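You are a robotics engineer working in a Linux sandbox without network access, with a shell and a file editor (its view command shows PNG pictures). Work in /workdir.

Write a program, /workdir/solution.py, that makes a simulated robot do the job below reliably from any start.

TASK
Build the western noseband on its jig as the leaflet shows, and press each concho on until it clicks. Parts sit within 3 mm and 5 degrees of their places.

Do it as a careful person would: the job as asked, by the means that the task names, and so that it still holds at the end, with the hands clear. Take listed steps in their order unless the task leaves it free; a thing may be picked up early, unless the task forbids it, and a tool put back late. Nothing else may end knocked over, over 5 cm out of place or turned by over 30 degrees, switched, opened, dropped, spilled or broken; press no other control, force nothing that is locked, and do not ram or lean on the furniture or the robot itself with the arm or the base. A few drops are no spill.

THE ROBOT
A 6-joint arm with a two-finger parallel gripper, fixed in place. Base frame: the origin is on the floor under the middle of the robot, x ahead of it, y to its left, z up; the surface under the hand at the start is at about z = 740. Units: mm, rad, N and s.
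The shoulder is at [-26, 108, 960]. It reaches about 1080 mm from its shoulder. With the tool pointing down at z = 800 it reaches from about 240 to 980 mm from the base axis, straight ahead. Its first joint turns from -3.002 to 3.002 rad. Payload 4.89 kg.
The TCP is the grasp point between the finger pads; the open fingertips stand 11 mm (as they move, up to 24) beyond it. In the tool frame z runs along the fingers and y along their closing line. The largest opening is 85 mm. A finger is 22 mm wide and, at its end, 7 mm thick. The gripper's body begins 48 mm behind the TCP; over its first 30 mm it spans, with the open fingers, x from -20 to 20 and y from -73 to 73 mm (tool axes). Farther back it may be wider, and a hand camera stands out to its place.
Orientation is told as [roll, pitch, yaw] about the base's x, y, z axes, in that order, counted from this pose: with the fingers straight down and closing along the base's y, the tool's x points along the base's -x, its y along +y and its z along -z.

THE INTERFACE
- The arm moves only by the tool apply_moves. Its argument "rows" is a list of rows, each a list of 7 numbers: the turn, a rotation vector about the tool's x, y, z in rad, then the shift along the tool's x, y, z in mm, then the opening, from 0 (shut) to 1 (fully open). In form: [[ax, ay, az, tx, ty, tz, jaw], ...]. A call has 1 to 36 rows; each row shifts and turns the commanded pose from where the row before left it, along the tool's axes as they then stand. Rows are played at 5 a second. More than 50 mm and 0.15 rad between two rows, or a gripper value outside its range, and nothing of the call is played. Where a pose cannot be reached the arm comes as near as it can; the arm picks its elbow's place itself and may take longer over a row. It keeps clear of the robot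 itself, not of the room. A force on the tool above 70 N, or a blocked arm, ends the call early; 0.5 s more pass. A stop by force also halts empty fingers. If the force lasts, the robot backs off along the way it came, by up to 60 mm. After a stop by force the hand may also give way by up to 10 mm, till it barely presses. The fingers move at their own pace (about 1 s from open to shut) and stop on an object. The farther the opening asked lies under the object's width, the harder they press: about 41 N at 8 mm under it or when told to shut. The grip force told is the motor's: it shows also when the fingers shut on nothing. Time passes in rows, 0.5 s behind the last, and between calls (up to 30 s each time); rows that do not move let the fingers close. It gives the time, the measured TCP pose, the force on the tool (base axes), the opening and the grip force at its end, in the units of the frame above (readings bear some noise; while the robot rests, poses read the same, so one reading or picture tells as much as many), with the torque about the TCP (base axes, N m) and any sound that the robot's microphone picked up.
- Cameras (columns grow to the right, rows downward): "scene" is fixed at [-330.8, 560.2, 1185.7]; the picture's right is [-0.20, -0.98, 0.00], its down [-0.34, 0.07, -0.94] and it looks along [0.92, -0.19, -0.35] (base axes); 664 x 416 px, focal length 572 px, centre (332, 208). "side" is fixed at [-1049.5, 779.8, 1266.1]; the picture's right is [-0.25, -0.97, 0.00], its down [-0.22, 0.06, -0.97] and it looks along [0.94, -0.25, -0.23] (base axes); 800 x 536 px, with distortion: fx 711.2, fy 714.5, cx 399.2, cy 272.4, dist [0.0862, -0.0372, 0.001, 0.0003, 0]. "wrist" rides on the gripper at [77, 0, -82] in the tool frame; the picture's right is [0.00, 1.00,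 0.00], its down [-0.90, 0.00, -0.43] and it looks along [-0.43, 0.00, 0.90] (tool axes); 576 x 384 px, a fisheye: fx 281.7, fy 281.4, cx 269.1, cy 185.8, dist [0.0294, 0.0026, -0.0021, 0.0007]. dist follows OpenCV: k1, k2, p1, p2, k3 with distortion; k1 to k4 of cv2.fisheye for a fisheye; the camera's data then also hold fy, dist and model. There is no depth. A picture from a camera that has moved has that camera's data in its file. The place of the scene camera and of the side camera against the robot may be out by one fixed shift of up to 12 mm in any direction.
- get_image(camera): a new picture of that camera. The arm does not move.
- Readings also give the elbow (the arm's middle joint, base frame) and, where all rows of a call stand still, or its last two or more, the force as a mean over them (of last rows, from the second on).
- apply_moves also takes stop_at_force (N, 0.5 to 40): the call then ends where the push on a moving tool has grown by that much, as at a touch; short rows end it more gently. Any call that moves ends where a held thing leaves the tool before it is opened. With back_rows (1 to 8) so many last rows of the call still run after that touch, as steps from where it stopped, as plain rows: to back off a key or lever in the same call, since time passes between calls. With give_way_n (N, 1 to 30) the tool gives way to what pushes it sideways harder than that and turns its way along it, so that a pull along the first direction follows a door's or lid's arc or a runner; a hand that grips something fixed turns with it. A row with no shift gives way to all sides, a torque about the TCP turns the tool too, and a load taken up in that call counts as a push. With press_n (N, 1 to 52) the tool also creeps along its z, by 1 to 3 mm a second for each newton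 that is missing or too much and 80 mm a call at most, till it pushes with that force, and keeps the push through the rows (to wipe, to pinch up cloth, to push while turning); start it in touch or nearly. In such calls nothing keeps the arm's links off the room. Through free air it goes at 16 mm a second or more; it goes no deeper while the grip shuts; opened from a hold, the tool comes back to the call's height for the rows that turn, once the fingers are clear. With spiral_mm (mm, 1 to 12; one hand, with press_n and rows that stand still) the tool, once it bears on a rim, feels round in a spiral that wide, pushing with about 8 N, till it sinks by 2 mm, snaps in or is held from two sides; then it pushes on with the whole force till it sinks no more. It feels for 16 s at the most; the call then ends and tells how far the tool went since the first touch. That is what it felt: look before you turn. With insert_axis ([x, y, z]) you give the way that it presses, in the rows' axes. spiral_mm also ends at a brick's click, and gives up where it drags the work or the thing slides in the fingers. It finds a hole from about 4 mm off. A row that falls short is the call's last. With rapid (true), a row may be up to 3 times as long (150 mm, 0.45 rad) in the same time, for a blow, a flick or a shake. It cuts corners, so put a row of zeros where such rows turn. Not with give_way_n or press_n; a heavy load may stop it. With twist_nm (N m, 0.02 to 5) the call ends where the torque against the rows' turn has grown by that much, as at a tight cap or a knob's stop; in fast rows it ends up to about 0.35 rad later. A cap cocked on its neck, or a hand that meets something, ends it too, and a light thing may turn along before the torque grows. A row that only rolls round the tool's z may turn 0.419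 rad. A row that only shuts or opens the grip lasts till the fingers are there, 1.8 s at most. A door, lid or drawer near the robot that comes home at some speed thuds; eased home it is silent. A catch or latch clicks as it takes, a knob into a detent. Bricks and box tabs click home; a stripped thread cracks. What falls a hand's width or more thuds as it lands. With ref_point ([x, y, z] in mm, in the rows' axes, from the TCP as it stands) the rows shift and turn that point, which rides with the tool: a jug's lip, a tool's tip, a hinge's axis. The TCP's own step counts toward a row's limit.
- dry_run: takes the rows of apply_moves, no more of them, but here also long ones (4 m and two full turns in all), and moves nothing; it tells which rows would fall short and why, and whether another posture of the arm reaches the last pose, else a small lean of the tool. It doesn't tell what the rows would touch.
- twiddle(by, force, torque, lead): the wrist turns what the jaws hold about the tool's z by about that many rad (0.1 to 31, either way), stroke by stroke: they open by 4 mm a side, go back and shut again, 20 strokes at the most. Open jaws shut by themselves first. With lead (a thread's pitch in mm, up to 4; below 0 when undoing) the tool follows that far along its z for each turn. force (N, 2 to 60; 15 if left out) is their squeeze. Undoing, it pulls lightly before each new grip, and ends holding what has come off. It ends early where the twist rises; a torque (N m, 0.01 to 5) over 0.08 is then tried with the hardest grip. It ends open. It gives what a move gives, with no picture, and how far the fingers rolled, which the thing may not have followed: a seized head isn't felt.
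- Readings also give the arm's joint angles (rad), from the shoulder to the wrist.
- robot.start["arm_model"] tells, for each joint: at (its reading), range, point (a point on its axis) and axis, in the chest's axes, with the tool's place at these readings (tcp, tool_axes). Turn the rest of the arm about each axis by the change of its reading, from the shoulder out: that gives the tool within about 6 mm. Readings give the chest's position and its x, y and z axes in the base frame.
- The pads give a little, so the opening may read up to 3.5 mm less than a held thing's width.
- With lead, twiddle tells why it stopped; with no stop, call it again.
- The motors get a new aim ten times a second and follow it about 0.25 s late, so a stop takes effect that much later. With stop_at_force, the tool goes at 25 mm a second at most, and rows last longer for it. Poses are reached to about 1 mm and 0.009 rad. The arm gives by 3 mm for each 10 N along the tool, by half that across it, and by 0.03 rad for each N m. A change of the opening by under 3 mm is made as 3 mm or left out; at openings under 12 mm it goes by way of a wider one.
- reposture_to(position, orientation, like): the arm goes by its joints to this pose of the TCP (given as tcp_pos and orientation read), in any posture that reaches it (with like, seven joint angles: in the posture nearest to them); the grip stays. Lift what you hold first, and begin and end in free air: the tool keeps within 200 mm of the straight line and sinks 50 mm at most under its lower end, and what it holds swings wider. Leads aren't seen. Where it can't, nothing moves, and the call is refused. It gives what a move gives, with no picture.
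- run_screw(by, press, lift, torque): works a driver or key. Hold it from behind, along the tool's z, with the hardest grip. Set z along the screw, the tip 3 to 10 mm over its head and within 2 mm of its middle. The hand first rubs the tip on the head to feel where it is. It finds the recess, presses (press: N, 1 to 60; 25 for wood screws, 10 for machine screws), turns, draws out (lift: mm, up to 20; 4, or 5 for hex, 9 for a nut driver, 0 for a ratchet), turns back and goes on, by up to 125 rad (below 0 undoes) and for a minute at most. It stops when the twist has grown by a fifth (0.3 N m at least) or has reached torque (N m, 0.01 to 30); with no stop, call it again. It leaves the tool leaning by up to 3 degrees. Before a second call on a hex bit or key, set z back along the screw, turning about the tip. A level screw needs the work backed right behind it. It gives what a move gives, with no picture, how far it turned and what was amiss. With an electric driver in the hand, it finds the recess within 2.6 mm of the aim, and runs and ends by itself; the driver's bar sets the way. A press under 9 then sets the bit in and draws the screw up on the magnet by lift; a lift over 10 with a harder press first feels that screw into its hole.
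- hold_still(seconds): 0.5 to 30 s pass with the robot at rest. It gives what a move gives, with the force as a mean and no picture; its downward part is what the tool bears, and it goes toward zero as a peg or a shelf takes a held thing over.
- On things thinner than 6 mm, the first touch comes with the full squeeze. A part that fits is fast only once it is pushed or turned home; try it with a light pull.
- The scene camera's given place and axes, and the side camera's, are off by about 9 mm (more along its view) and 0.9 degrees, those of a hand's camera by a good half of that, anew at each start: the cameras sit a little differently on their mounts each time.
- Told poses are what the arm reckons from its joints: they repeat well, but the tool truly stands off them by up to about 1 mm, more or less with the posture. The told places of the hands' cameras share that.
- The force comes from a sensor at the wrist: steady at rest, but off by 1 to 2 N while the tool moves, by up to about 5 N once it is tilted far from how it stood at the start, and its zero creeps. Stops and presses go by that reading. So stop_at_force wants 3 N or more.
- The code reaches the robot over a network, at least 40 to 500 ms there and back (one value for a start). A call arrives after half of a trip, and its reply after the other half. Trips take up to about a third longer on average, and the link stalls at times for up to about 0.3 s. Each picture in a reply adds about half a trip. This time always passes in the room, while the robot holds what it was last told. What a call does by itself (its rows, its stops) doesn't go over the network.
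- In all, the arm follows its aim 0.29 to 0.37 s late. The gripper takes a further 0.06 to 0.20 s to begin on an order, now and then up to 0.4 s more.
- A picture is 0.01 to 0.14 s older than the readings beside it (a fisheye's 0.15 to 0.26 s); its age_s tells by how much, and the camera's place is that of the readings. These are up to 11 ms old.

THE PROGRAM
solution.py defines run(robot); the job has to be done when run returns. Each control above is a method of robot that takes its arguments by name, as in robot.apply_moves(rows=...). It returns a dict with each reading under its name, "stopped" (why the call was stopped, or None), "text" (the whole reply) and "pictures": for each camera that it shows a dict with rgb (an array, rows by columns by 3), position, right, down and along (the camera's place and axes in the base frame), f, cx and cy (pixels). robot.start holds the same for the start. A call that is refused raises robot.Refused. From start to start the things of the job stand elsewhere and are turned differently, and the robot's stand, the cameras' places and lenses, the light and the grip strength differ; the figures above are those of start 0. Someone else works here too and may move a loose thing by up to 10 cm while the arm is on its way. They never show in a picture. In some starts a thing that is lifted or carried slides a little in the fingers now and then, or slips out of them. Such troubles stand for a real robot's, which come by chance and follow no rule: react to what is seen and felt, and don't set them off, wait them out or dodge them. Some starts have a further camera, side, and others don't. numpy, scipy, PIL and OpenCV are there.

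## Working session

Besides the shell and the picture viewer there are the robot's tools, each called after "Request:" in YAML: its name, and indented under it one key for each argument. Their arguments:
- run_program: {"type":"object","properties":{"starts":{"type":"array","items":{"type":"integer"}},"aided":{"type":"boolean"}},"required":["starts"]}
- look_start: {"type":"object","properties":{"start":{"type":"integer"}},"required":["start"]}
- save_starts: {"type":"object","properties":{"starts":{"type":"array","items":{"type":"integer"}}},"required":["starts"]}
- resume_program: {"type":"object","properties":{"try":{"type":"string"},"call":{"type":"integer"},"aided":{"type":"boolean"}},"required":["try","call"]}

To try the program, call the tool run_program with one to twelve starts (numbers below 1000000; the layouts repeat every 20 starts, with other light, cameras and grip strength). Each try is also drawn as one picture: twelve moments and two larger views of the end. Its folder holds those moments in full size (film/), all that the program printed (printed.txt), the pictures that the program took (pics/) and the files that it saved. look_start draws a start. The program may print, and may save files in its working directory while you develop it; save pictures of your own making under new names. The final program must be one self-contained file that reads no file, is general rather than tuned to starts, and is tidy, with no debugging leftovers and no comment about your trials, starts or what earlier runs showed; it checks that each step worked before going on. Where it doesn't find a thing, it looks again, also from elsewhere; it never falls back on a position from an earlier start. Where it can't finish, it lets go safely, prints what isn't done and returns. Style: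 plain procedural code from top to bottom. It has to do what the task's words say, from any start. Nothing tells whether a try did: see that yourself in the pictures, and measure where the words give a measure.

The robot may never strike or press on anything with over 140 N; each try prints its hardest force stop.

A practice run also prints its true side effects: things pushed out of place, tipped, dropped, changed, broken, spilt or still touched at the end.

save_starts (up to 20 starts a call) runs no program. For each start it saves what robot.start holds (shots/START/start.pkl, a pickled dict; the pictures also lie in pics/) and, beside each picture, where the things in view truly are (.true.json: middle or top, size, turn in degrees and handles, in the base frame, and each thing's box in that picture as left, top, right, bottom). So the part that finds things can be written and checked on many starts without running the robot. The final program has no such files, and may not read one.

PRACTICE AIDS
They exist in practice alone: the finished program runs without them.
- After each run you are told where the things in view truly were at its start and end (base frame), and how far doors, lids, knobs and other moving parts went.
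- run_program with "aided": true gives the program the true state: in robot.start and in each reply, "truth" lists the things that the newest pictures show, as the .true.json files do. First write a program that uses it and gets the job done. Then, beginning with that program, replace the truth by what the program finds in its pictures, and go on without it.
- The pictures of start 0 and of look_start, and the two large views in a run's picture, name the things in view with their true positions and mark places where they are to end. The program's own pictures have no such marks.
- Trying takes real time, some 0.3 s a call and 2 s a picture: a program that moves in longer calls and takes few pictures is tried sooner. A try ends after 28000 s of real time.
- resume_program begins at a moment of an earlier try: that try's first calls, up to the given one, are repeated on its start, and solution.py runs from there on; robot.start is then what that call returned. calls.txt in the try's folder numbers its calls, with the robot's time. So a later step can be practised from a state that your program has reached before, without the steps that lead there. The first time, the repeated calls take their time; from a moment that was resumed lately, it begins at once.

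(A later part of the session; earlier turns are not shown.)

```bash
cd /workdir && cat > cam.py <<'E'
import numpy as np, cv2, json, pickle
def load(path):
    c=json.load(open(path+'.json'))
    c={k:(np.array(v,float) if isinstance(v,list) else v) for k,v in c.items()}
    c['rgb']=cv2.imread(path+'.png')[:,:,::-1].copy()
    return c
def project(c,P):
    P=np.asarray(P,float); d=P-c['position']
    x=d@c['right']; y=d@c['down']; z=d@c['along']
    m=c.get('model'); fy=c.get('fy',c['f'])
    if m=='fisheye':
        r=np.hypot(x,y)+1e-12; th=np.arctan2(r,z); k=c['dist']; t2=th*th
        s=th*(1+t2*(k[0]+t2*(k[1]+t2*(k[2]+t2*k[3]))))/r
        a,b=x*s,y*s
    else:
        a,b=x/z,y/z
        if m=='radial':
            k1,k2,p1,p2,k3=c['dist']; r2=a*a+b*b; g=1+r2*(k1+r2*(k2+r2*k3))
            a,b=a*g+2*p1*a*b+p2*(r2+2*a*a),b*g+p1*(r2+2*b*b)+2*p2*a*b
    return np.stack([c['cx']+c['f']*a,c['cy']+fy*b],-1)
def ray(c,px):
    px=np.asarray(px,float); a=(px[...,0]-c['cx'])/c['f']; b=(px[...,1]-c['cy'])/c.get('fy',c['f'])
    if c.get('model')=='fisheye':
        rd=np.hypot(a,b)+1e-12; th=rd.copy(); k=c['dist']
        for _ in range(10):
            t2=th*th; th=rd/(1+t2*(k[0]+t2*(k[1]+t2*(k[2]+t2*k[3]))))
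        x,y,z=a/rd*np.sin(th),b/rd*np.sin(th),np.cos(th)
    else: x,y,z=a,b,np.ones_like(a)
    d=x[...,None]*c['right']+y[...,None]*c['down']+z[...,None]*c['along']
    return d/np.linalg.norm(d,axis=-1,keepdims=True)
def onplane(c,px,z):
    d=ray(c,px); return c['position']+d*((z-c['position'][2])/d[...,2])[...,None]
E
python3 -c "
from cam import *
c=load('shots/0/pics/000_scene')
print(onplane(c,[[185,261],[316,192]],740))
print(onplane(c,[[74,328],[219,251],[368,298],[243,410]],749))
print(onplane(c,[[330,197],[378,167],[503,181],[467,222]],749))
print(onplane(c,[[536,172],[330,415]],740))
for s in range(20):
    c=load(f'shots/{s}/pics/000_wrist'); d=pickle.load(open(f'shots/{s}/start.pkl','rb'))
    print(s,(c['position']-d['tcp_pos']).round(1),c['along'],c['f'],c['cx'],c['cy'],c['rgb'].shape,c.get('dist'), d['joint angles'])
"

```

```text
[[628.01755602 631.61786891 740.        ]
 [957.31738593 334.98480775 740.        ]]
[[418.78345711 774.88348557 749.        ]
 [639.13207018 570.98338152 749.        ]
 [417.75726239 349.85772785 749.        ]
 [200.9290252  553.00172827 749.        ]]
[[ 889.59952059  314.15748821  749.        ]
 [1104.20104901  138.04500522  749.        ]
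 [ 921.05468304 -134.61742614  749.        ]
 [ 680.93639401   69.27316045  749.        ]]
[[1002.27115821 -273.62022862  740.        ]
 [ 183.65173221  456.81567899  740.        ]]
0 [-77.   -0.6  82.3] [ 4.289e-01  3.000e-04 -9.034e-01] 281.7 269.1 185.8 (384, 576, 3) [ 0.0294  0.0026 -0.0021  0.0007] [0.674, 0.136, 0.0, 1.84, 1.976, 1.571, 0.672]
1 [-76.1  -0.5  82. ] [ 4.312e-01  2.000e-04 -9.022e-01] 281.7 269.1 185.8 (384, 576, 3) [ 0.0294  0.0026 -0.0021  0.0007] [-0.061, 0.024, 0.0, 1.862, 1.887, 1.573, -0.063]
2 [-77.2   0.8  81.7] [ 0.4328 -0.0018 -0.9015] 281.7 269.1 185.8 (384, 576, 3) [ 0.0294  0.0026 -0.0021  0.0007] [0.119, 0.099, 0.0, 1.775, 1.876, 1.574, 0.117]
3 [-77.1  -0.5  81.9] [ 4.285e-01 -1.000e-04 -9.035e-01] 281.7 269.1 185.8 (384, 576, 3) [ 0.0294  0.0026 -0.0021  0.0007] [0.162, -0.218, 0.0, 1.986, 1.768, 1.571, 0.162]
4 [-76.3   0.   81.8] [ 4.296e-01  3.000e-04 -9.031e-01] 281.7 269.1 185.8 (384, 576, 3) [ 0.0294  0.0026 -0.0021  0.0007] [-0.286, 0.058, 0.0, 1.719, 1.777, 1.571, -0.286]
5 [-77.1  -0.9  82.1] [ 4.305e-01  8.000e-04 -9.026e-01] 281.7 269.1 185.8 (384, 576, 3) [ 0.0294  0.0026 -0.0021  0.0007] [0.323, 0.096, 0.0, 1.621, 1.717, 1.571, 0.319]
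6 [-77.8   0.2  82. ] [ 4.309e-01  5.000e-04 -9.024e-01] 281.7 269.1 185.8 (384, 576, 3) [ 0.0294  0.0026 -0.0021  0.0007] [-0.129, 0.028, 0.0, 1.873, 1.901, 1.571, -0.129]
7 [-77.1   0.8  82.2] [ 4.276e-01 -3.000e-04 -9.040e-01] 281.7 269.1 185.8 (384, 576, 3) [ 0.0294  0.0026 -0.0021  0.0007] [0.248, -0.291, 0.0, 2.121, 1.826, 1.571, 0.25]
8 [-77.5  -0.5  81.7] [ 4.301e-01 -1.000e-04 -9.028e-01] 281.7 269.1 185.8 (384, 576, 3) [ 0.0294  0.0026 -0.0021  0.0007] [0.438, 0.014, 0.0, 1.782, 1.794, 1.569, 0.436]
9 [-77.4   0.4  81.8] [ 4.305e-01  1.000e-04 -9.026e-01] 281.7 269.1 185.8 (384, 576, 3) [ 0.0294  0.0026 -0.0021  0.0007] [-0.18, -0.075, 0.0, 1.874, 1.799, 1.571, -0.18]
10 [-77.    0.6  81.6] [ 4.298e-01  2.000e-04 -9.029e-01] 281.7 269.1 185.8 (384, 576, 3) [ 0.0294  0.0026 -0.0021  0.0007] [0.045, 0.117, 0.0, 1.77, 1.888, 1.571, 0.045]
11 [-75.9   0.6  82.3] [ 4.309e-01 -1.000e-04 -9.024e-01] 281.7 269.1 185.8 (384, 576, 3) [ 0.0294  0.0026 -0.0021  0.0007] [0.471, -0.099, 0.0, 1.977, 1.878, 1.571, 0.471]
12 [-77.   -0.9  81.8] [ 4.321e-01 -4.000e-04 -9.019e-01] 281.7 269.1 185.8 (384, 576, 3) [ 0.0294  0.0026 -0.0021  0.0007] [-0.201, -0.014, 0.0, 1.719, 1.707, 1.571, -0.202]
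13 [-78.   -0.4  81.6] [ 0.4312  0.0017 -0.9022] 281.7 269.1 185.8 (384, 576, 3) [ 0.0294  0.0026 -0.0021  0.0007] [0.262, 0.145, 0.0, 1.635, 1.782, 1.571, 0.262]
14 [-76.9   0.4  81.5] [ 0.4343  0.0019 -0.9007] 281.7 269.1 185.8 (384, 576, 3) [ 0.0294  0.0026 -0.0021  0.0007] [0.173, -0.278, 0.0, 2.012, 1.74, 1.571, 0.171]
15 [-77.4  -0.2  81.9] [ 0.4297  0.0011 -0.903 ] 281.7 269.1 185.8 (384, 576, 3) [ 0.0294  0.0026 -0.0021  0.0007] [0.103, 0.026, 0.0, 1.845, 1.871, 1.569, 0.101]
16 [-77.8  -0.8  81.7] [ 0.4306 -0.0019 -0.9026] 281.7 269.1 185.8 (384, 576, 3) [ 0.0294  0.0026 -0.0021  0.0007] [0.714, 0.208, 0.0, 1.478, 1.686, 1.573, 0.714]
17 [-77.7  -0.4  82. ] [ 4.305e-01  5.000e-04 -9.026e-01] 281.7 269.1 185.8 (384, 576, 3) [ 0.0294  0.0026 -0.0021  0.0007] [0.998, 0.143, 0.0, 1.763, 1.908, 1.571, 0.997]
18 [-76.1   0.6  82.1] [ 4.284e-01 -4.000e-04 -9.036e-01] 281.7 269.1 185.8 (384, 576, 3) [ 0.0294  0.0026 -0.0021  0.0007] [-0.396, 0.213, 0.0, 1.7, 1.911, 1.571, -0.396]
19 [-76.5   1.   82. ] [ 4.276e-01  4.000e-04 -9.040e-01] 281.7 269.1 185.8 (384, 576, 3) [ 0.0294  0.0026 -0.0021  0.0007] [0.155, 0.068, 0.0, 1.922, 1.99, 1.571, 0.155]
```

```bash
cd /workdir && cat > lib0.py <<'E'
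import numpy as np, cv2, pickle
from scipy.spatial.transform import Rotation as Rot
R0=np.diag([-1.,1.,-1.])
S={}
def rot_of(o): return Rot.from_euler('xyz',o).as_matrix()@R0
def down(yaw,tilt=0.): return Rot.from_euler('z',yaw).as_matrix()@Rot.from_euler('y',-tilt).as_matrix()@R0
def init(robot):
    S['robot']=robot; take(robot.start); S['p']=np.array(robot.start['tcp_pos'],float); S['R']=rot_of(robot.start['orientation']); S['jaw']=1.0; S['log']=[]
def take(r):
    S['r']=r
def rows_to(p,R,jaw,step=45.,turn=0.14):
    p0,Ra=S['p'],S['R']
    rv=Rot.from_matrix(Ra.T@R).as_rotvec()
    n=int(max(1,np.ceil(np.linalg.norm(p-p0)/step),np.ceil(np.linalg.norm(rv)/turn)))
    rows=[]; Rc=Ra
    for i in range(n):
        rows.append([*(rv/n),*(Rc.T@(p-p0)/n),jaw]); Rc=Rc@Rot.from_rotvec(rv/n).as_matrix()
    return [[float(x) for x in r] for r in rows]
def go(p,R=None,jaw=None,step=45.,quiet=False,**kw):
    p=np.array(p,float); R=S['R'] if R is None else R; jaw=S['jaw'] if jaw is None else jaw
    rows=rows_to(p,R,jaw,step)
    for i in range(0,len(rows),36):
        r=S['robot'].apply_moves(rows=rows[i:i+36],**kw); take(r)
        if r['stopped']: break
    S['p'],S['R'],S['jaw']=p,R,jaw
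    if r['stopped']: S['p']=np.array(r['tcp_pos'],float); S['R']=rot_of(r['orientation'])
    if not quiet: print('go',p.round(1),'->',r['tcp_pos'],r['orientation'],'err',(np.array(r['tcp_pos'])-p).round(2),'F',r['force'],'w',r['gripper_width'],r['grasp_force'],r['stopped'],list(r.get('pictures',{})))
    return r
def snap(name,cam='wrist'):
    r=S['robot'].get_image(camera=cam); c=r['pictures'][cam]
    S['log'].append((name,dict(c),{k:v for k,v in S['r'].items() if k!='pictures'}))
    return c
def save(): pickle.dump(S['log'],open('log.pkl','wb'))
E
cat lib0.py > solution.py; cat >> solution.py <<'E'
def run(robot):
    init(robot)
    r=go(S['p']+[0,0,20]); print(r['text']); print(r.keys())
    r=robot.get_image(camera='wrist'); print(r['text']); print(r.keys())
    u=np.array([.743,-.669,0]); v=np.array([.669,.743,0]); z=np.array([0,0,1.])
    yaw=np.arctan2(v[1],v[0])
    b=np.array([792,483,740.])
    lean=np.radians(40); up=v*np.sin(lean)+z*np.cos(lean); n=-v*np.cos(lean)+z*np.sin(lean)
    R=down(yaw,np.radians(30))
    camoff=R@np.array([77,0,-82.])
    go(b+up*170+n*330-camoff,R); snap('leaf')
    for h in (70,170,250):
        for x in (-140,0,140):
            go(b+up*h+u*x+n*190-camoff,R); snap('leaf')
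    go(b+up*170+n*330-camoff,R)
    R=down(yaw)
    for p in [(621,322,900),(621,322,800),(400,540,900),(340,580,800),(430,430,800),(422,599,800),(483,660,830),(483,660,900),(850,100,900),(880,190,820),(800,60,800),(850,20,800),(850,20,900)]:
        go(np.array(p)+v*30,R); snap('top')
    save()
E
```

```text
(no output)
```

Request:
run_program:
  starts: [0]

```text
start 0: the program ran to its end; ended at 58 s after 49 calls; force stops 0; side effects: none; picture: runs/002_start0/film.png
truly, at the start (base frame, mm): noseband jig middle [621.0, 322.0, 750.0], turned 21.0 degrees; rivet post middle [294.0, 460.0, 750.0], turned -148.0 degrees; rivet post middle [443.0, 462.0, 759.0], turned 118.0 degrees; rivet post middle [284.0, 610.0, 759.0], turned 47.0 degrees; rivet post middle [375.0, 397.0, 759.0], turned 37.0 degrees; rivet post middle [426.0, 426.0, 759.0], turned -33.0 degrees; black backing strap middle [483.0, 660.0, 760.0], turned -45.0 degrees; tan stitched strap middle [908.0, 212.0, 760.0], turned -42.0 degrees; turquoise diamond middle [850.0, 148.0, 759.0], turned -42.0 degrees; black rosette middle [357.0, 664.0, 759.0], turned -45.0 degrees; black rosette middle [778.0, 214.0, 759.0], turned -42.0 degrees; red rosette middle [422.0, 599.0, 759.0], turned -45.0 degrees; red rosette middle [923.0, 83.0, 759.0], turned -42.0 degrees; natural rosette middle [487.0, 534.0, 759.0], turned -45.0 degrees; dee clip middle [330.0, 580.0, 761.0], turned -45.0 degrees; dee clip middle [408.0, 503.0, 761.0], turned -45.0 degrees
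truly, at the end (base frame, mm): noseband jig middle [621.0, 322.0, 750.0], turned 21.0 degrees; rivet post middle [294.0, 460.0, 750.0], turned -148.0 degrees; rivet post middle [443.0, 462.0, 759.0], turned 118.0 degrees; rivet post middle [284.0, 610.0, 759.0], turned 47.0 degrees; rivet post middle [375.0, 397.0, 759.0], turned 37.0 degrees; rivet post middle [426.0, 426.0, 759.0], turned -33.0 degrees; black backing strap middle [483.0, 660.0, 760.0], turned -45.0 degrees; tan stitched strap middle [908.0, 212.0, 760.0], turned -42.0 degrees; turquoise diamond middle [850.0, 148.0, 759.0], turned -42.0 degrees; black rosette middle [357.0, 664.0, 759.0], turned -45.0 degrees; black rosette middle [778.0, 214.0, 759.0], turned -42.0 degrees; red rosette middle [422.0, 599.0, 759.0], turned -45.0 degrees; red rosette middle [923.0, 83.0, 759.0], turned -42.0 degrees; natural rosette middle [487.0, 534.0, 759.0], turned -45.0 degrees; dee clip middle [330.0, 580.0, 761.0], turned -45.0 degrees; dee clip middle [408.0, 503.0, 761.0], turned -45.0 degrees
err [-0.19 -0.07  0.06] F [1.2, 0.7, -0.3] w 85.1 0.1 None []
go [943.8 442.4 959.8] -> [943.7, 442.6, 960.0] [0.002, -0.524, 0.836] err [-0.11  0.19  0.16] F [1.6, 0.5, -0.2] w 85.1 0.0 None []
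go [ 770.2  667.9 1021.1] -> [769.5, 668.3, 1020.9] [0.0, -0.524, 0.834] err [-0.67  0.36 -0.23] F [1.4, 0.5, -0.1] w 85.1 0.2 None []
go [ 874.2  574.3 1021.1] -> [873.2, 573.9, 1021.0] [0.002, -0.525, 0.836] err [-0.99 -0.38 -0.13] F [1.7, 0.6, 0.0] w 85.1 0.1 None []
go [ 978.2  480.6 1021.1] -> [893.7, 555.6, 1020.5] [0.002, -0.525, 0.834] err [-84.51  74.98  -0.63] F [1.3, 0.7, 0.2] w 85.1 0.1 None []
go [ 768.   456.4 1049.8] -> [683.6, 530.9, 1048.7] [0.0, -0.529, 0.836] err [-84.44  74.51  -1.13] F [1.7, 0.3, -0.1] w 85.1 0.0 None []
go [641.1 344.3 900. ] -> [556.4, 419.2, 898.7] [0.002, 0.0, 0.836] err [-84.67  74.91  -1.3 ] F [0.3, 0.0, 0.1] w 85.1 0.0 None []
go [641.1 344.3 800. ] -> [556.7, 419.2, 798.9] [0.001, 0.003, 0.836] err [-84.37  74.91  -1.1 ] F [0.2, -0.2, 0.3] w 85.1 0.1 None []
go [420.1 562.3 900. ] -> [335.5, 637.2, 898.7] [-0.002, 0.002, 0.834] err [-84.57  74.91  -1.3 ] F [0.5, 0.0, 0.0] w 85.1 0.1 None []
go [360.1 602.3 800. ] -> [275.6, 678.0, 799.0] [0.0, 0.002, 0.836] err [-84.47  75.71  -1.  ] F [-0.1, -0.2, 0.0] w 85.1 0.0 None []
go [450.1 452.3 800. ] -> [365.3, 527.6, 798.8] [0.005, 0.0, 0.836] err [-84.77  75.31  -1.2 ] F [-0.3, 0.2, 0.2] w 85.1 0.0 None []
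go [442.1 621.3 800. ] -> [357.2, 696.9, 799.0] [0.0, 0.005, 0.836] err [-84.87  75.61  -1.  ] F [0.1, 0.0, -0.1] w 85.1 0.1 None []
go [503.1 682.3 830. ] -> [418.1, 757.1, 828.6] [0.002, 0.005, 0.836] err [-84.97  74.81  -1.4 ] F [0.0, -0.4, -0.1] w 85.1 0.1 None []
go [503.1 682.3 900. ] -> [418.2, 757.5, 899.2] [0.002, 0.002, 0.836] err [-84.87  75.21  -0.8 ] F [0.1, 0.1, -0.1] w 85.1 0.1 None []
go [870.1 122.3 900. ] -> [785.1, 197.8, 898.3] [-0.002, -0.004, 0.836] err [-84.97  75.51  -1.7 ] F [0.0, 0.2, 0.0] w 85.1 0.1 None []
go [900.1 212.3 820. ] -> [816.4, 286.8, 818.4] [-0.002, -0.004, 0.836] err [-83.67  74.51  -1.6 ] F [0.2, -0.2, 0.2] w 85.1 0.0 None []
go [820.1  82.3 800. ] -> [736.8, 156.2, 798.4] [-0.001, -0.007, 0.836] err [-83.27  73.91  -1.6 ] F [-0.1, -0.4, 0.0] w 85.1 0.0 None []
go [870.1  42.3 800. ] -> [786.3, 116.5, 798.1] [0.002, -0.004, 0.836] err [-83.77  74.21  -1.9 ] F [0.1, 0.1, -0.1] w 85.1 0.0 None []
go [870.1  42.3 900. ] -> [786.1, 116.7, 898.0] [-0.002, -0.003, 0.836] err [-83.97  74.41  -2.  ] F [0.0, -0.2, 0.0] w 85.1 0.0 None []
```

```bash
cd /workdir && ls runs/002_start0 runs/002_start0/pics | head -40; head -c 3500 runs/002_start0/printed.txt; head -30 runs/002_start0/calls.txt | cut -c1-250
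```

```text
runs/002_start0:
calls.txt
film
film.png
log.pkl
pics
printed.txt
solution.py

runs/002_start0/pics:
000_scene.json
000_scene.png
000_side.json
000_side.png
000_wrist.json
000_wrist.png
002_wrist.json
002_wrist.png
004_wrist.json
004_wrist.png
007_wrist.json
007_wrist.png
009_wrist.json
009_wrist.png
011_wrist.json
011_wrist.png
014_wrist.json
014_wrist.png
016_wrist.json
016_wrist.png
018_wrist.json
018_wrist.png
021_wrist.json
021_wrist.png
023_wrist.json
023_wrist.png
025_wrist.json
025_wrist.png
029_wrist.json
029_wrist.png
go [ 381.3  427.3 1004.2] -> [381.3, 427.6, 1004.7] [0.0, 0.0, 0.0] err [0.  0.3 0.5] F [-0.1, -0.1, 0.0] w 85.1 0.0 None []
t: 1.1
tcp_pos: [381.3, 427.6, 1004.7]
orientation: [0.0, 0.0, 0.0]
force: [-0.1, -0.1, 0.0]
wrist_torque: [0.01, 0.0, -0.01]
gripper_width: 85.1
grasp_force: 0.0
joint angles: [0.674, 0.117, 0.0, 1.806, 1.923, 1.571, 0.672]
elbow: [94.9, 35.9, 1382.0]
joints allow a turn about the tool's z of: [2.269, -3.665]
chest position: [0.0, -0.0, 960.1]
chest axes: [[1.0, 0.0, 0.0], [0.0, 1.0, 0.0], [0.0, 0.0, 1.0]]
dict_keys(['stopped', 'text', 't', 'tcp_pos', 'orientation', 'force', 'wrist_torque', 'gripper_width', 'grasp_force', 'joint angles', 'elbow', "joints allow a turn about the tool's z of", 'chest position', 'chest axes', 'pictures'])
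taken
dict_keys(['stopped', 'text', 'taken', 'pictures'])
go [ 768.   456.4 1049.8] -> [768.2, 456.4, 1049.8] [0.002, -0.522, 0.836] err [ 0.16  0.01 -0.03] F [1.4, 0.2, -0.3] w 85.1 0.1 None []
go [692.8 582.  883.2] -> [692.6, 581.9, 882.9] [0.0, -0.524, 0.834] err [-0.16 -0.07 -0.34] F [1.3, 0.4, 0.0] w 85.1 0.0 None []
go [796.8 488.3 883.2] -> [796.9, 489.0, 883.3] [0.004, -0.524, 0.836] err [0.12 0.69 0.06] F [1.1, 0.6, -0.4] w 85.1 0.0 None []
go [900.8 394.7 883.2] -> [900.6, 394.8, 882.9] [0.002, -0.524, 0.834] err [-0.2   0.15 -0.34] F [1.3, 0.8, -0.3] w 85.1 0.2 None []
go [735.8 629.7 959.8] -> [735.4, 630.3, 959.0] [0.0, -0.524, 0.836] err [-0.37  0.57 -0.84] F [1.6, 0.1, -0.4] w 85.1 0.1 None []
go [839.8 536.1 959.8] -> [839.6, 536.0, 959.9] [0.004, -0.524, 0.836] err [-0.19 -0.07  0.06] F [1.2, 0.7, -0.3] w 85.1 0.1 None []
go [943.8 442.4 959.8] -> [943.7, 442.6, 960.0] [0.002, -0.524, 0.836] err [-0.11  0.19  0.16] F [1.6, 0.5, -0.2] w 85.1 0.0 None []
go [ 770.2  667.9 1021.1] -> [769.5, 668.3, 1020.9] [0.0, -0.524, 0.834] err [-0.67  0.36 -0.23] F [1.4, 0.5, -0.1] w 85.1 0.2 None []
go [ 874.2  574.3 1021.1] -> [873.2, 573.9, 1021.0] [0.002, -0.525, 0.836] err [-0.99 -0.38 -0.13] F [1.7, 0.6, 0.0] w 85.1 0.1 None []
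go [ 978.2  480.6 1021.1] -> [893.7, 555.6, 1020.5] [0.002, -0.525, 0.834] err [-84.51  74.98  -0.63] F [1.3, 0.7, 0.2] w 85.1 0.1 None []
go [ 768.   456.4 1049.8] -> [683.6, 530.9, 1048.7] [0.0, -0.529, 0.836] err [-84.44  74.51  -1.13] F [1.7, 0.3, -0.1] w 85.1 0.0 None []
go [641.1 344.3 900. ] -> [556.4, 419.2, 898.7] [0.002, 0.0, 0.836] err [-84.67  74.91  -1.3 ] F [0.3, 0.0, 0.1] w 85.1 0.0 None []
go [641.1 344.3 800. ] -> [556.7, 419.2, 798.9] [0.001, 0.003, 0.836] err [-84.37  74.91  -1.1 ] F [0.2, -0.2, 0.3] w 85.1 0.1 None []
go [420.1 562.3 900. ] -> [335.5, 637.2, 898.7] [-0.002, 0.002, 0.834] err [-84.57  74.91  -1.3 ] F [0.5, 0.0, 0.0] w 85.1 0.1 None []
go [360.1 602.3 800. ] -> [275.6, 678.0, 799.0] [0.0, 0.002, 0.836] err [-84.47  75.71  -1.  ] F [-0.1, -0.2, 0.0] w 85.1 0.0 None []
go [450.1 452.3 800. ] -> [365.3, 527.6, 798.8] [0.005, 0.0, 0.836] err [-84.77  75.31  -1.2 ] F [-0.3, 0.2, 0.2] w 85.1 0.0 None []
go [442.1 621.3 800. ] -> [357.2, 696.9, 799.0] [0.0, 0.005, 0.836] err [-84.87  75.61  -1.  ] F [0.1, 0.0, -0.1] w 85.1 0.1 None []
go [503.1 682.3 830. ] -> [418.1, 757.1, 828.6] [0.002, 0.005, 0.836] err [-84.97  74.81  -1.4 ] F [0.0, -0.4, -0.1] w 85.1 0.1 None []
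go [503.1 682.3 900. ] -> [418.2, 757.5, 899.2] [0.002, 0.002, 0.836] err [-84.87  75.21  -0.8 ] F [0.1, 0.1, -0.1] w 85.1 0.1 None []
go [870.1 122.3 900. ] -> [785.1, 197.8, 898.3] [-0.002, -0.004, 0.836] err [-84.97  75.51  -1.7 ] F [0.0, 0.2, 0.0] w 85.1 01 1.1 s apply_moves
2 1.4 s get_image
3 4.3 s apply_moves
4 4.5 s get_image
5 6.6 s apply_moves
6 6.9 s get_image
7 8.7 s apply_moves
8 9.0 s get_image
9 11.0 s apply_moves
10 11.3 s get_image
11 13.7 s apply_moves
12 14.0 s get_image
13 15.9 s apply_moves
14 16.2 s get_image
15 18.0 s apply_moves
16 18.2 s get_image
17 20.7 s apply_moves
18 20.9 s get_image
19 22.8 s apply_moves
20 23.0 s get_image
21 24.5 s apply_moves
22 24.7 s get_image
23 27.0 s apply_moves
24 29.1 s apply_moves
25 29.4 s get_image
26 31.0 s apply_moves
27 31.2 s get_image
28 33.9 s apply_moves
29 34.1 s get_image
30 35.8 s apply_moves
```

```bash
cd /workdir && cat > mont.py <<'E'
import cv2,numpy as np
def mont(ims,cols,path,rgb=True):
    H=max(i.shape[0] for i in ims);W=max(i.shape[1] for i in ims)
    ims=[i if i.ndim==3 else cv2.cvtColor(i,cv2.COLOR_GRAY2RGB) for i in ims]
    ims=[cv2.copyMakeBorder(np.clip(i,0,255).astype(np.uint8),0,H-i.shape[0]+2,0,W-i.shape[1]+2,cv2.BORDER_CONSTANT) for i in ims]
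    while len(ims)%cols: ims.append(np.zeros_like(ims[0]))
    m=np.vstack([np.hstack(ims[i:i+cols]) for i in range(0,len(ims),cols)])
    cv2.imwrite(path,m[:,:,::-1] if rgb else m)
E
python3 -c "
import pickle;from mont import *
L=pickle.load(open('runs/002_start0/log.pkl','rb'))
mont([c['rgb'][::-1,::-1] for n,c,r in L[1:10]],3,'v/a.png')
mont([c['rgb'][::-1,::-1] for n,c,r in L[10:]],3,'v/b.png')
"
```

```text
(no output)
```

View /workdir/v/a.png

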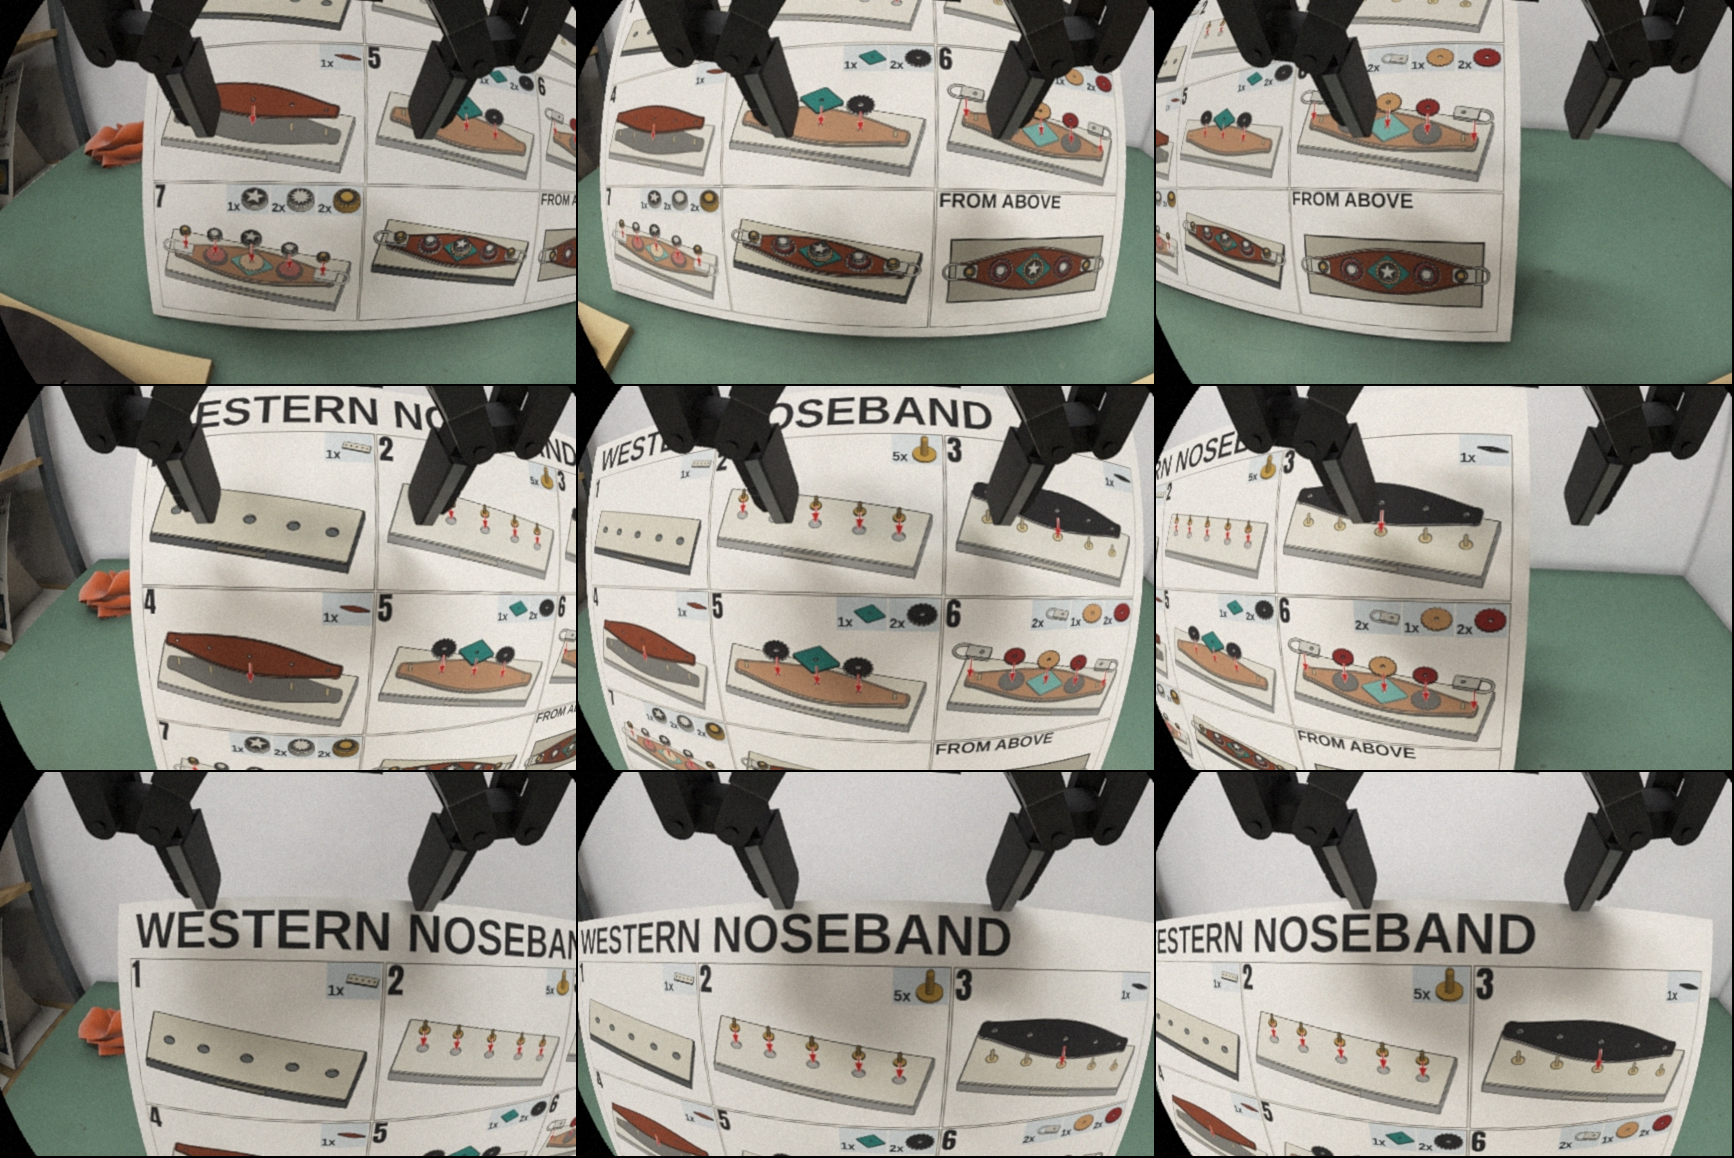

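View /workdir/v/b.png

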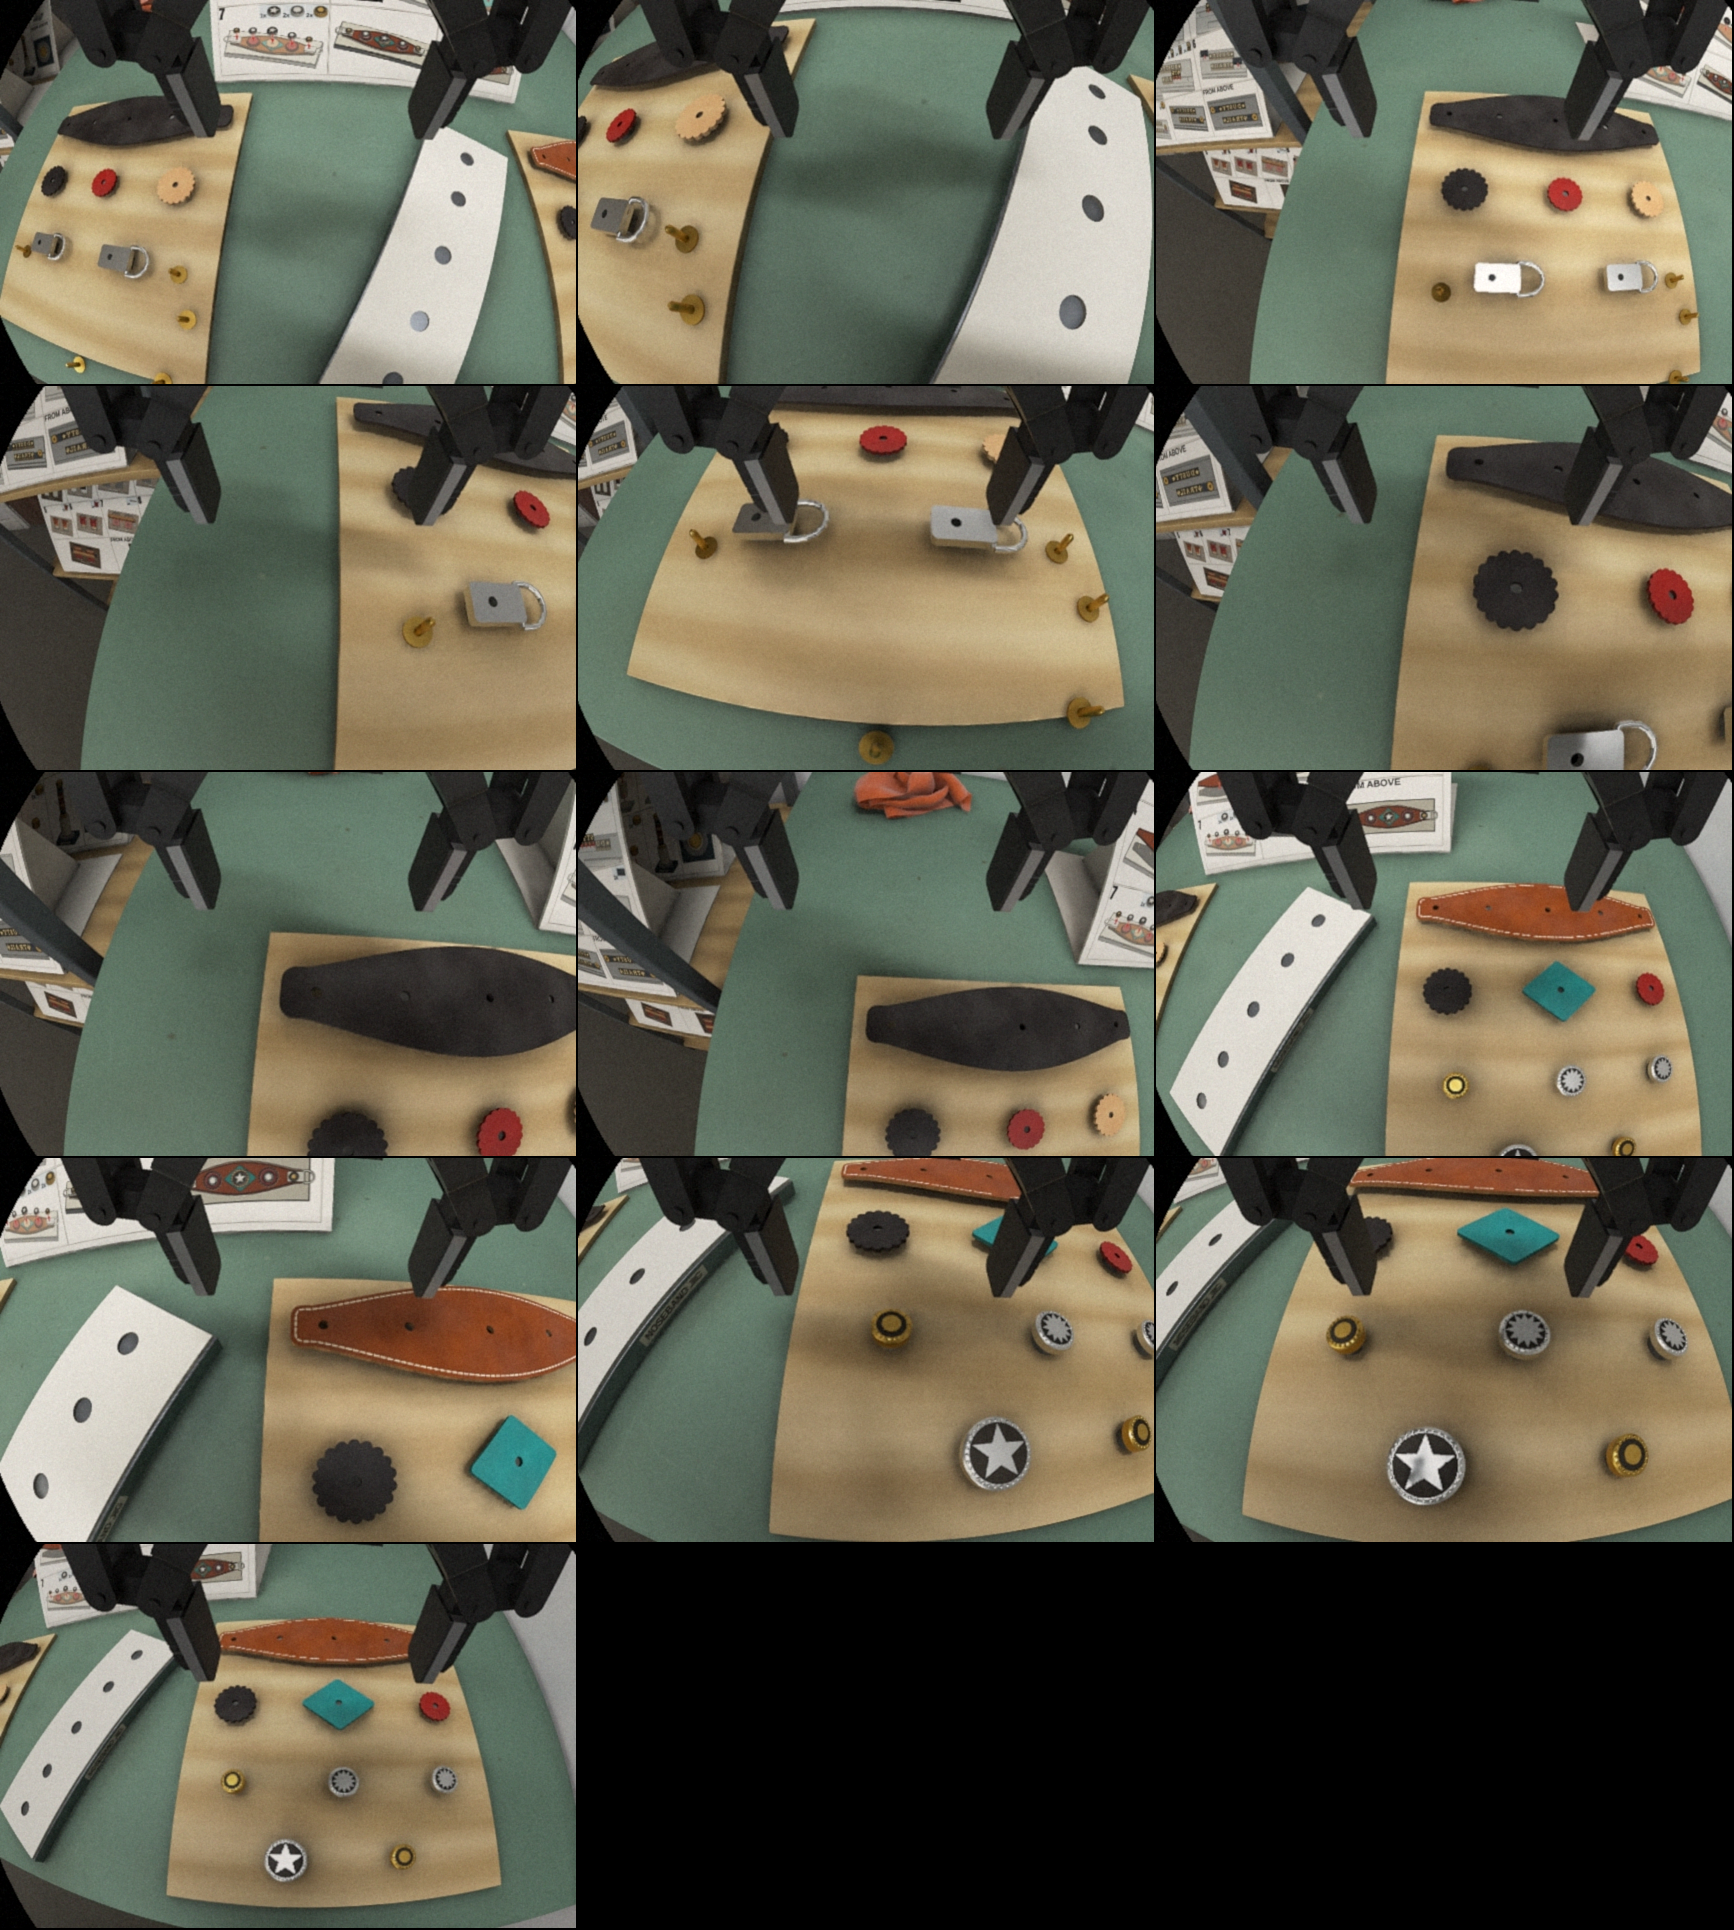

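```bash
cd /workdir && cat >> lib0.py <<'E'
def still(n=2,jaw=None):
    jaw=S['jaw'] if jaw is None else jaw; S['jaw']=jaw
    r=S['robot'].apply_moves(rows=[[0,0,0,0,0,0,jaw]]*n); take(r); return r
def brief(r): return f"t {r['t']} {r['tcp_pos']} {r['orientation']} F {r['force']} T {r['wrist_torque']} w {r['gripper_width']} {r['grasp_force']} {r['stopped']}"
def extra(r): return [l for l in r['text'].split('\n') if l.split(':')[0] not in ('t','tcp_pos','orientation','force','wrist_torque','gripper_width','grasp_force','joint angles','elbow','chest position','chest axes',"joints allow a turn about the tool's z of")]
def look_at(P,yaw,tilt,dist,ang=10.):
    R=down(yaw,tilt); a=np.radians(ang)
    d=R@np.array([-np.sin(a),0,np.cos(a)])
    return np.array(P,float)-d*dist-R@np.array([77,0,-82.]),R
E
cat lib0.py > solution.py; cat >> solution.py <<'E'
def run(robot):
    init(robot)
    J=np.array([621,322,760.]); y0=np.radians(21)
    for yaw,tilt,dist,ang in [(0,0,260,15),(0,0,150,15),(0,0,150,0),(0,0,170,35),(45,0,150,15),(90,0,150,15),(90,0,260,15),(135,0,150,15),(170,0,150,15),(90,20,170,15),(90,-20,170,15),(0,20,170,15),(0,-20,170,15),(-45,0,150,15),(-90,0,150,15),(-90,0,260,15),(-90,20,170,15),(0,0,150,15)]:
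        p,R=look_at(J,y0+np.radians(yaw),np.radians(tilt),dist,ang)
        r=go(p,R); print(extra(r))
        if yaw==0 and tilt==0: snap('early')
        r=still(2); print('   ',brief(r)); snap('cal')
    print('small steps')
    for k in range(12):
        r=go(S['p']+[0.2,0,0])
    for k in range(6):
        r=go(S['p']+[-0.2,0,-0.2])
    print('touch')
    R=down(np.radians(45))
    go([540,400,800],R)
    for w in [85,74,60,42,25,12,5,0]:
        go([540,400,775],R,jaw=w/85); r=still(6); print(brief(r))
        r=go([540,400,745],step=2,stop_at_force=4); print(w,brief(r),extra(r))
        r=still(3); print('   ',brief(r),extra(r)); snap('touch')
        r=go(S['p']+[0,0,10])
    save()
E
```

```text
(no output)
```

Request:
run_program:
  starts: [0]

```text
start 0: the program ran to its end; ended at 169 s after 126 calls; force stops 0; side effects: none; picture: runs/003_start0/film.png
truly, at the start (base frame, mm): noseband jig middle [621.0, 322.0, 750.0], turned 21.0 degrees; rivet post middle [294.0, 460.0, 750.0], turned -148.0 degrees; rivet post middle [443.0, 462.0, 759.0], turned 118.0 degrees; rivet post middle [284.0, 610.0, 759.0], turned 47.0 degrees; rivet post middle [375.0, 397.0, 759.0], turned 37.0 degrees; rivet post middle [426.0, 426.0, 759.0], turned -33.0 degrees; black backing strap middle [483.0, 660.0, 760.0], turned -45.0 degrees; tan stitched strap middle [908.0, 212.0, 760.0], turned -42.0 degrees; turquoise diamond middle [850.0, 148.0, 759.0], turned -42.0 degrees; black rosette middle [357.0, 664.0, 759.0], turned -45.0 degrees; black rosette middle [778.0, 214.0, 759.0], turned -42.0 degrees; red rosette middle [422.0, 599.0, 759.0], turned -45.0 degrees; red rosette middle [923.0, 83.0, 759.0], turned -42.0 degrees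; natural rosette middle [487.0, 534.0, 759.0], turned -45.0 degrees; dee clip middle [330.0, 580.0, 761.0], turned -45.0 degrees; dee clip middle [408.0, 503.0, 761.0], turned -45.0 degrees
truly, at the end (base frame, mm): noseband jig middle [621.0, 322.0, 750.0], turned 21.0 degrees; rivet post middle [294.0, 460.0, 750.0], turned -148.0 degrees; rivet post middle [443.0, 462.0, 759.0], turned 118.0 degrees; rivet post middle [284.0, 610.0, 759.0], turned 47.0 degrees; rivet post middle [375.0, 397.0, 759.0], turned 37.0 degrees; rivet post middle [426.0, 426.0, 759.0], turned -33.0 degrees; black backing strap middle [483.0, 660.0, 760.0], turned -45.0 degrees; tan stitched strap middle [908.0, 212.0, 760.0], turned -42.0 degrees; turquoise diamond middle [850.0, 148.0, 759.0], turned -42.0 degrees; black rosette middle [357.0, 664.0, 759.0], turned -45.0 degrees; black rosette middle [778.0, 214.0, 759.0], turned -42.0 degrees; red rosette middle [422.0, 599.0, 759.0], turned -45.0 degrees; red rosette middle [923.0, 83.0, 759.0], turned -42.0 degrees; natural rosette middle [487.0, 534.0, 759.0], turned -45.0 degrees; dee clip middle [330.0, 580.0, 761.0], turned -45.0 degrees; dee clip middle [408.0, 503.0, 761.0], turned -45.0 degrees
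3, 0.34]']
go [540.1 399.9 773.9] -> [540.1, 400.1, 774.3] [0.004, 0.005, 0.787] err [0.  0.2 0.4] F [0.1, -0.4, -0.4] w 12.5 0.1 None []
go [540. 400. 775.] -> [540.1, 400.0, 775.5] [-0.003, 0.0, 0.787] err [0.1 0.  0.5] F [0.0, -0.3, -0.9] w 4.8 0.1 None []
t 154.1 [540.1, 400.0, 775.5] [-0.003, 0.0, 0.787] F [0.1, -0.3, -0.3] T [0.04, 0.04, -0.01] w 4.8 0.1 None
go [540. 400. 745.] -> [540.0, 400.3, 764.0] [-0.003, 0.0, 0.787] err [ 0.   0.3 19. ] F [0.2, -0.1, 0.5] w 4.8 0.0 stopped in row 8: the force on the tool changed by as much as was asked; the commanded pose now lies on the row's line, as far along as the tool got []
5 t 156.4 [540.0, 400.3, 764.0] [-0.003, 0.0, 0.787] F [0.2, -0.1, 0.5] T [0.03, 0.01, 0.02] w 4.8 0.0 stopped in row 8: the force on the tool changed by as much as was asked; the commanded pose now lies on the row's line, as far along as the tool got ["stopped in row 8: the force on the tool changed by as much as was asked; the commanded pose now lies on the row's line, as far along as the tool got"]
    t 158.0 [540.0, 400.2, 764.0] [-0.003, 0.0, 0.787] F [0.0, -0.3, 0.3] T [0.03, 0.02, 0.01] w 4.8 0.1 None ['mean force: [0.03, -0.22, 0.24]']
go [540.  400.3 774. ] -> [539.8, 400.1, 773.8] [-0.003, 0.0, 0.787] err [-0.2 -0.2 -0.2] F [0.0, -0.4, -0.5] w 4.8 0.1 None []
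go [540. 400. 775.] -> [539.9, 400.0, 774.8] [-0.003, 0.0, 0.787] err [-0.1  0.  -0.2] F [0.1, -0.1, -0.2] w 0.0 33.0 None []
t 163.6 [539.9, 400.0, 774.8] [-0.003, 0.0, 0.787] F [0.1, -0.2, -0.2] T [0.04, 0.0, -0.02] w 0.0 32.6 None
go [540. 400. 745.] -> [540.3, 400.0, 763.8] [-0.003, 0.0, 0.787] err [ 0.3  0.  18.8] F [0.3, -0.1, 0.6] w 0.0 32.5 stopped in row 8: the force on the tool changed by as much as was asked; the commanded pose now lies on the row's line, as far along as the tool got []
0 t 166.0 [540.3, 400.0, 763.8] [-0.003, 0.0, 0.787] F [0.3, -0.1, 0.6] T [0.01, 0.02, -0.01] w 0.0 32.5 stopped in row 8: the force on the tool changed by as much as was asked; the commanded pose now lies on the row's line, as far along as the tool got ["stopped in row 8: the force on the tool changed by as much as was asked; the commanded pose now lies on the row's line, as far along as the tool got"]
    t 167.5 [540.2, 400.0, 763.8] [-0.003, 0.0, 0.787] F [0.1, 0.0, 0.5] T [0.01, 0.03, -0.01] w 0.0 33.5 None ['mean force: [0.08, -0.17, 0.49]']
go [540.3 400.  773.8] -> [539.8, 399.9, 773.6] [-0.003, 0.0, 0.787] err [-0.5 -0.1 -0.2] F [0.0, -0.1, 0.0] w 0.0 32.6 None []
```

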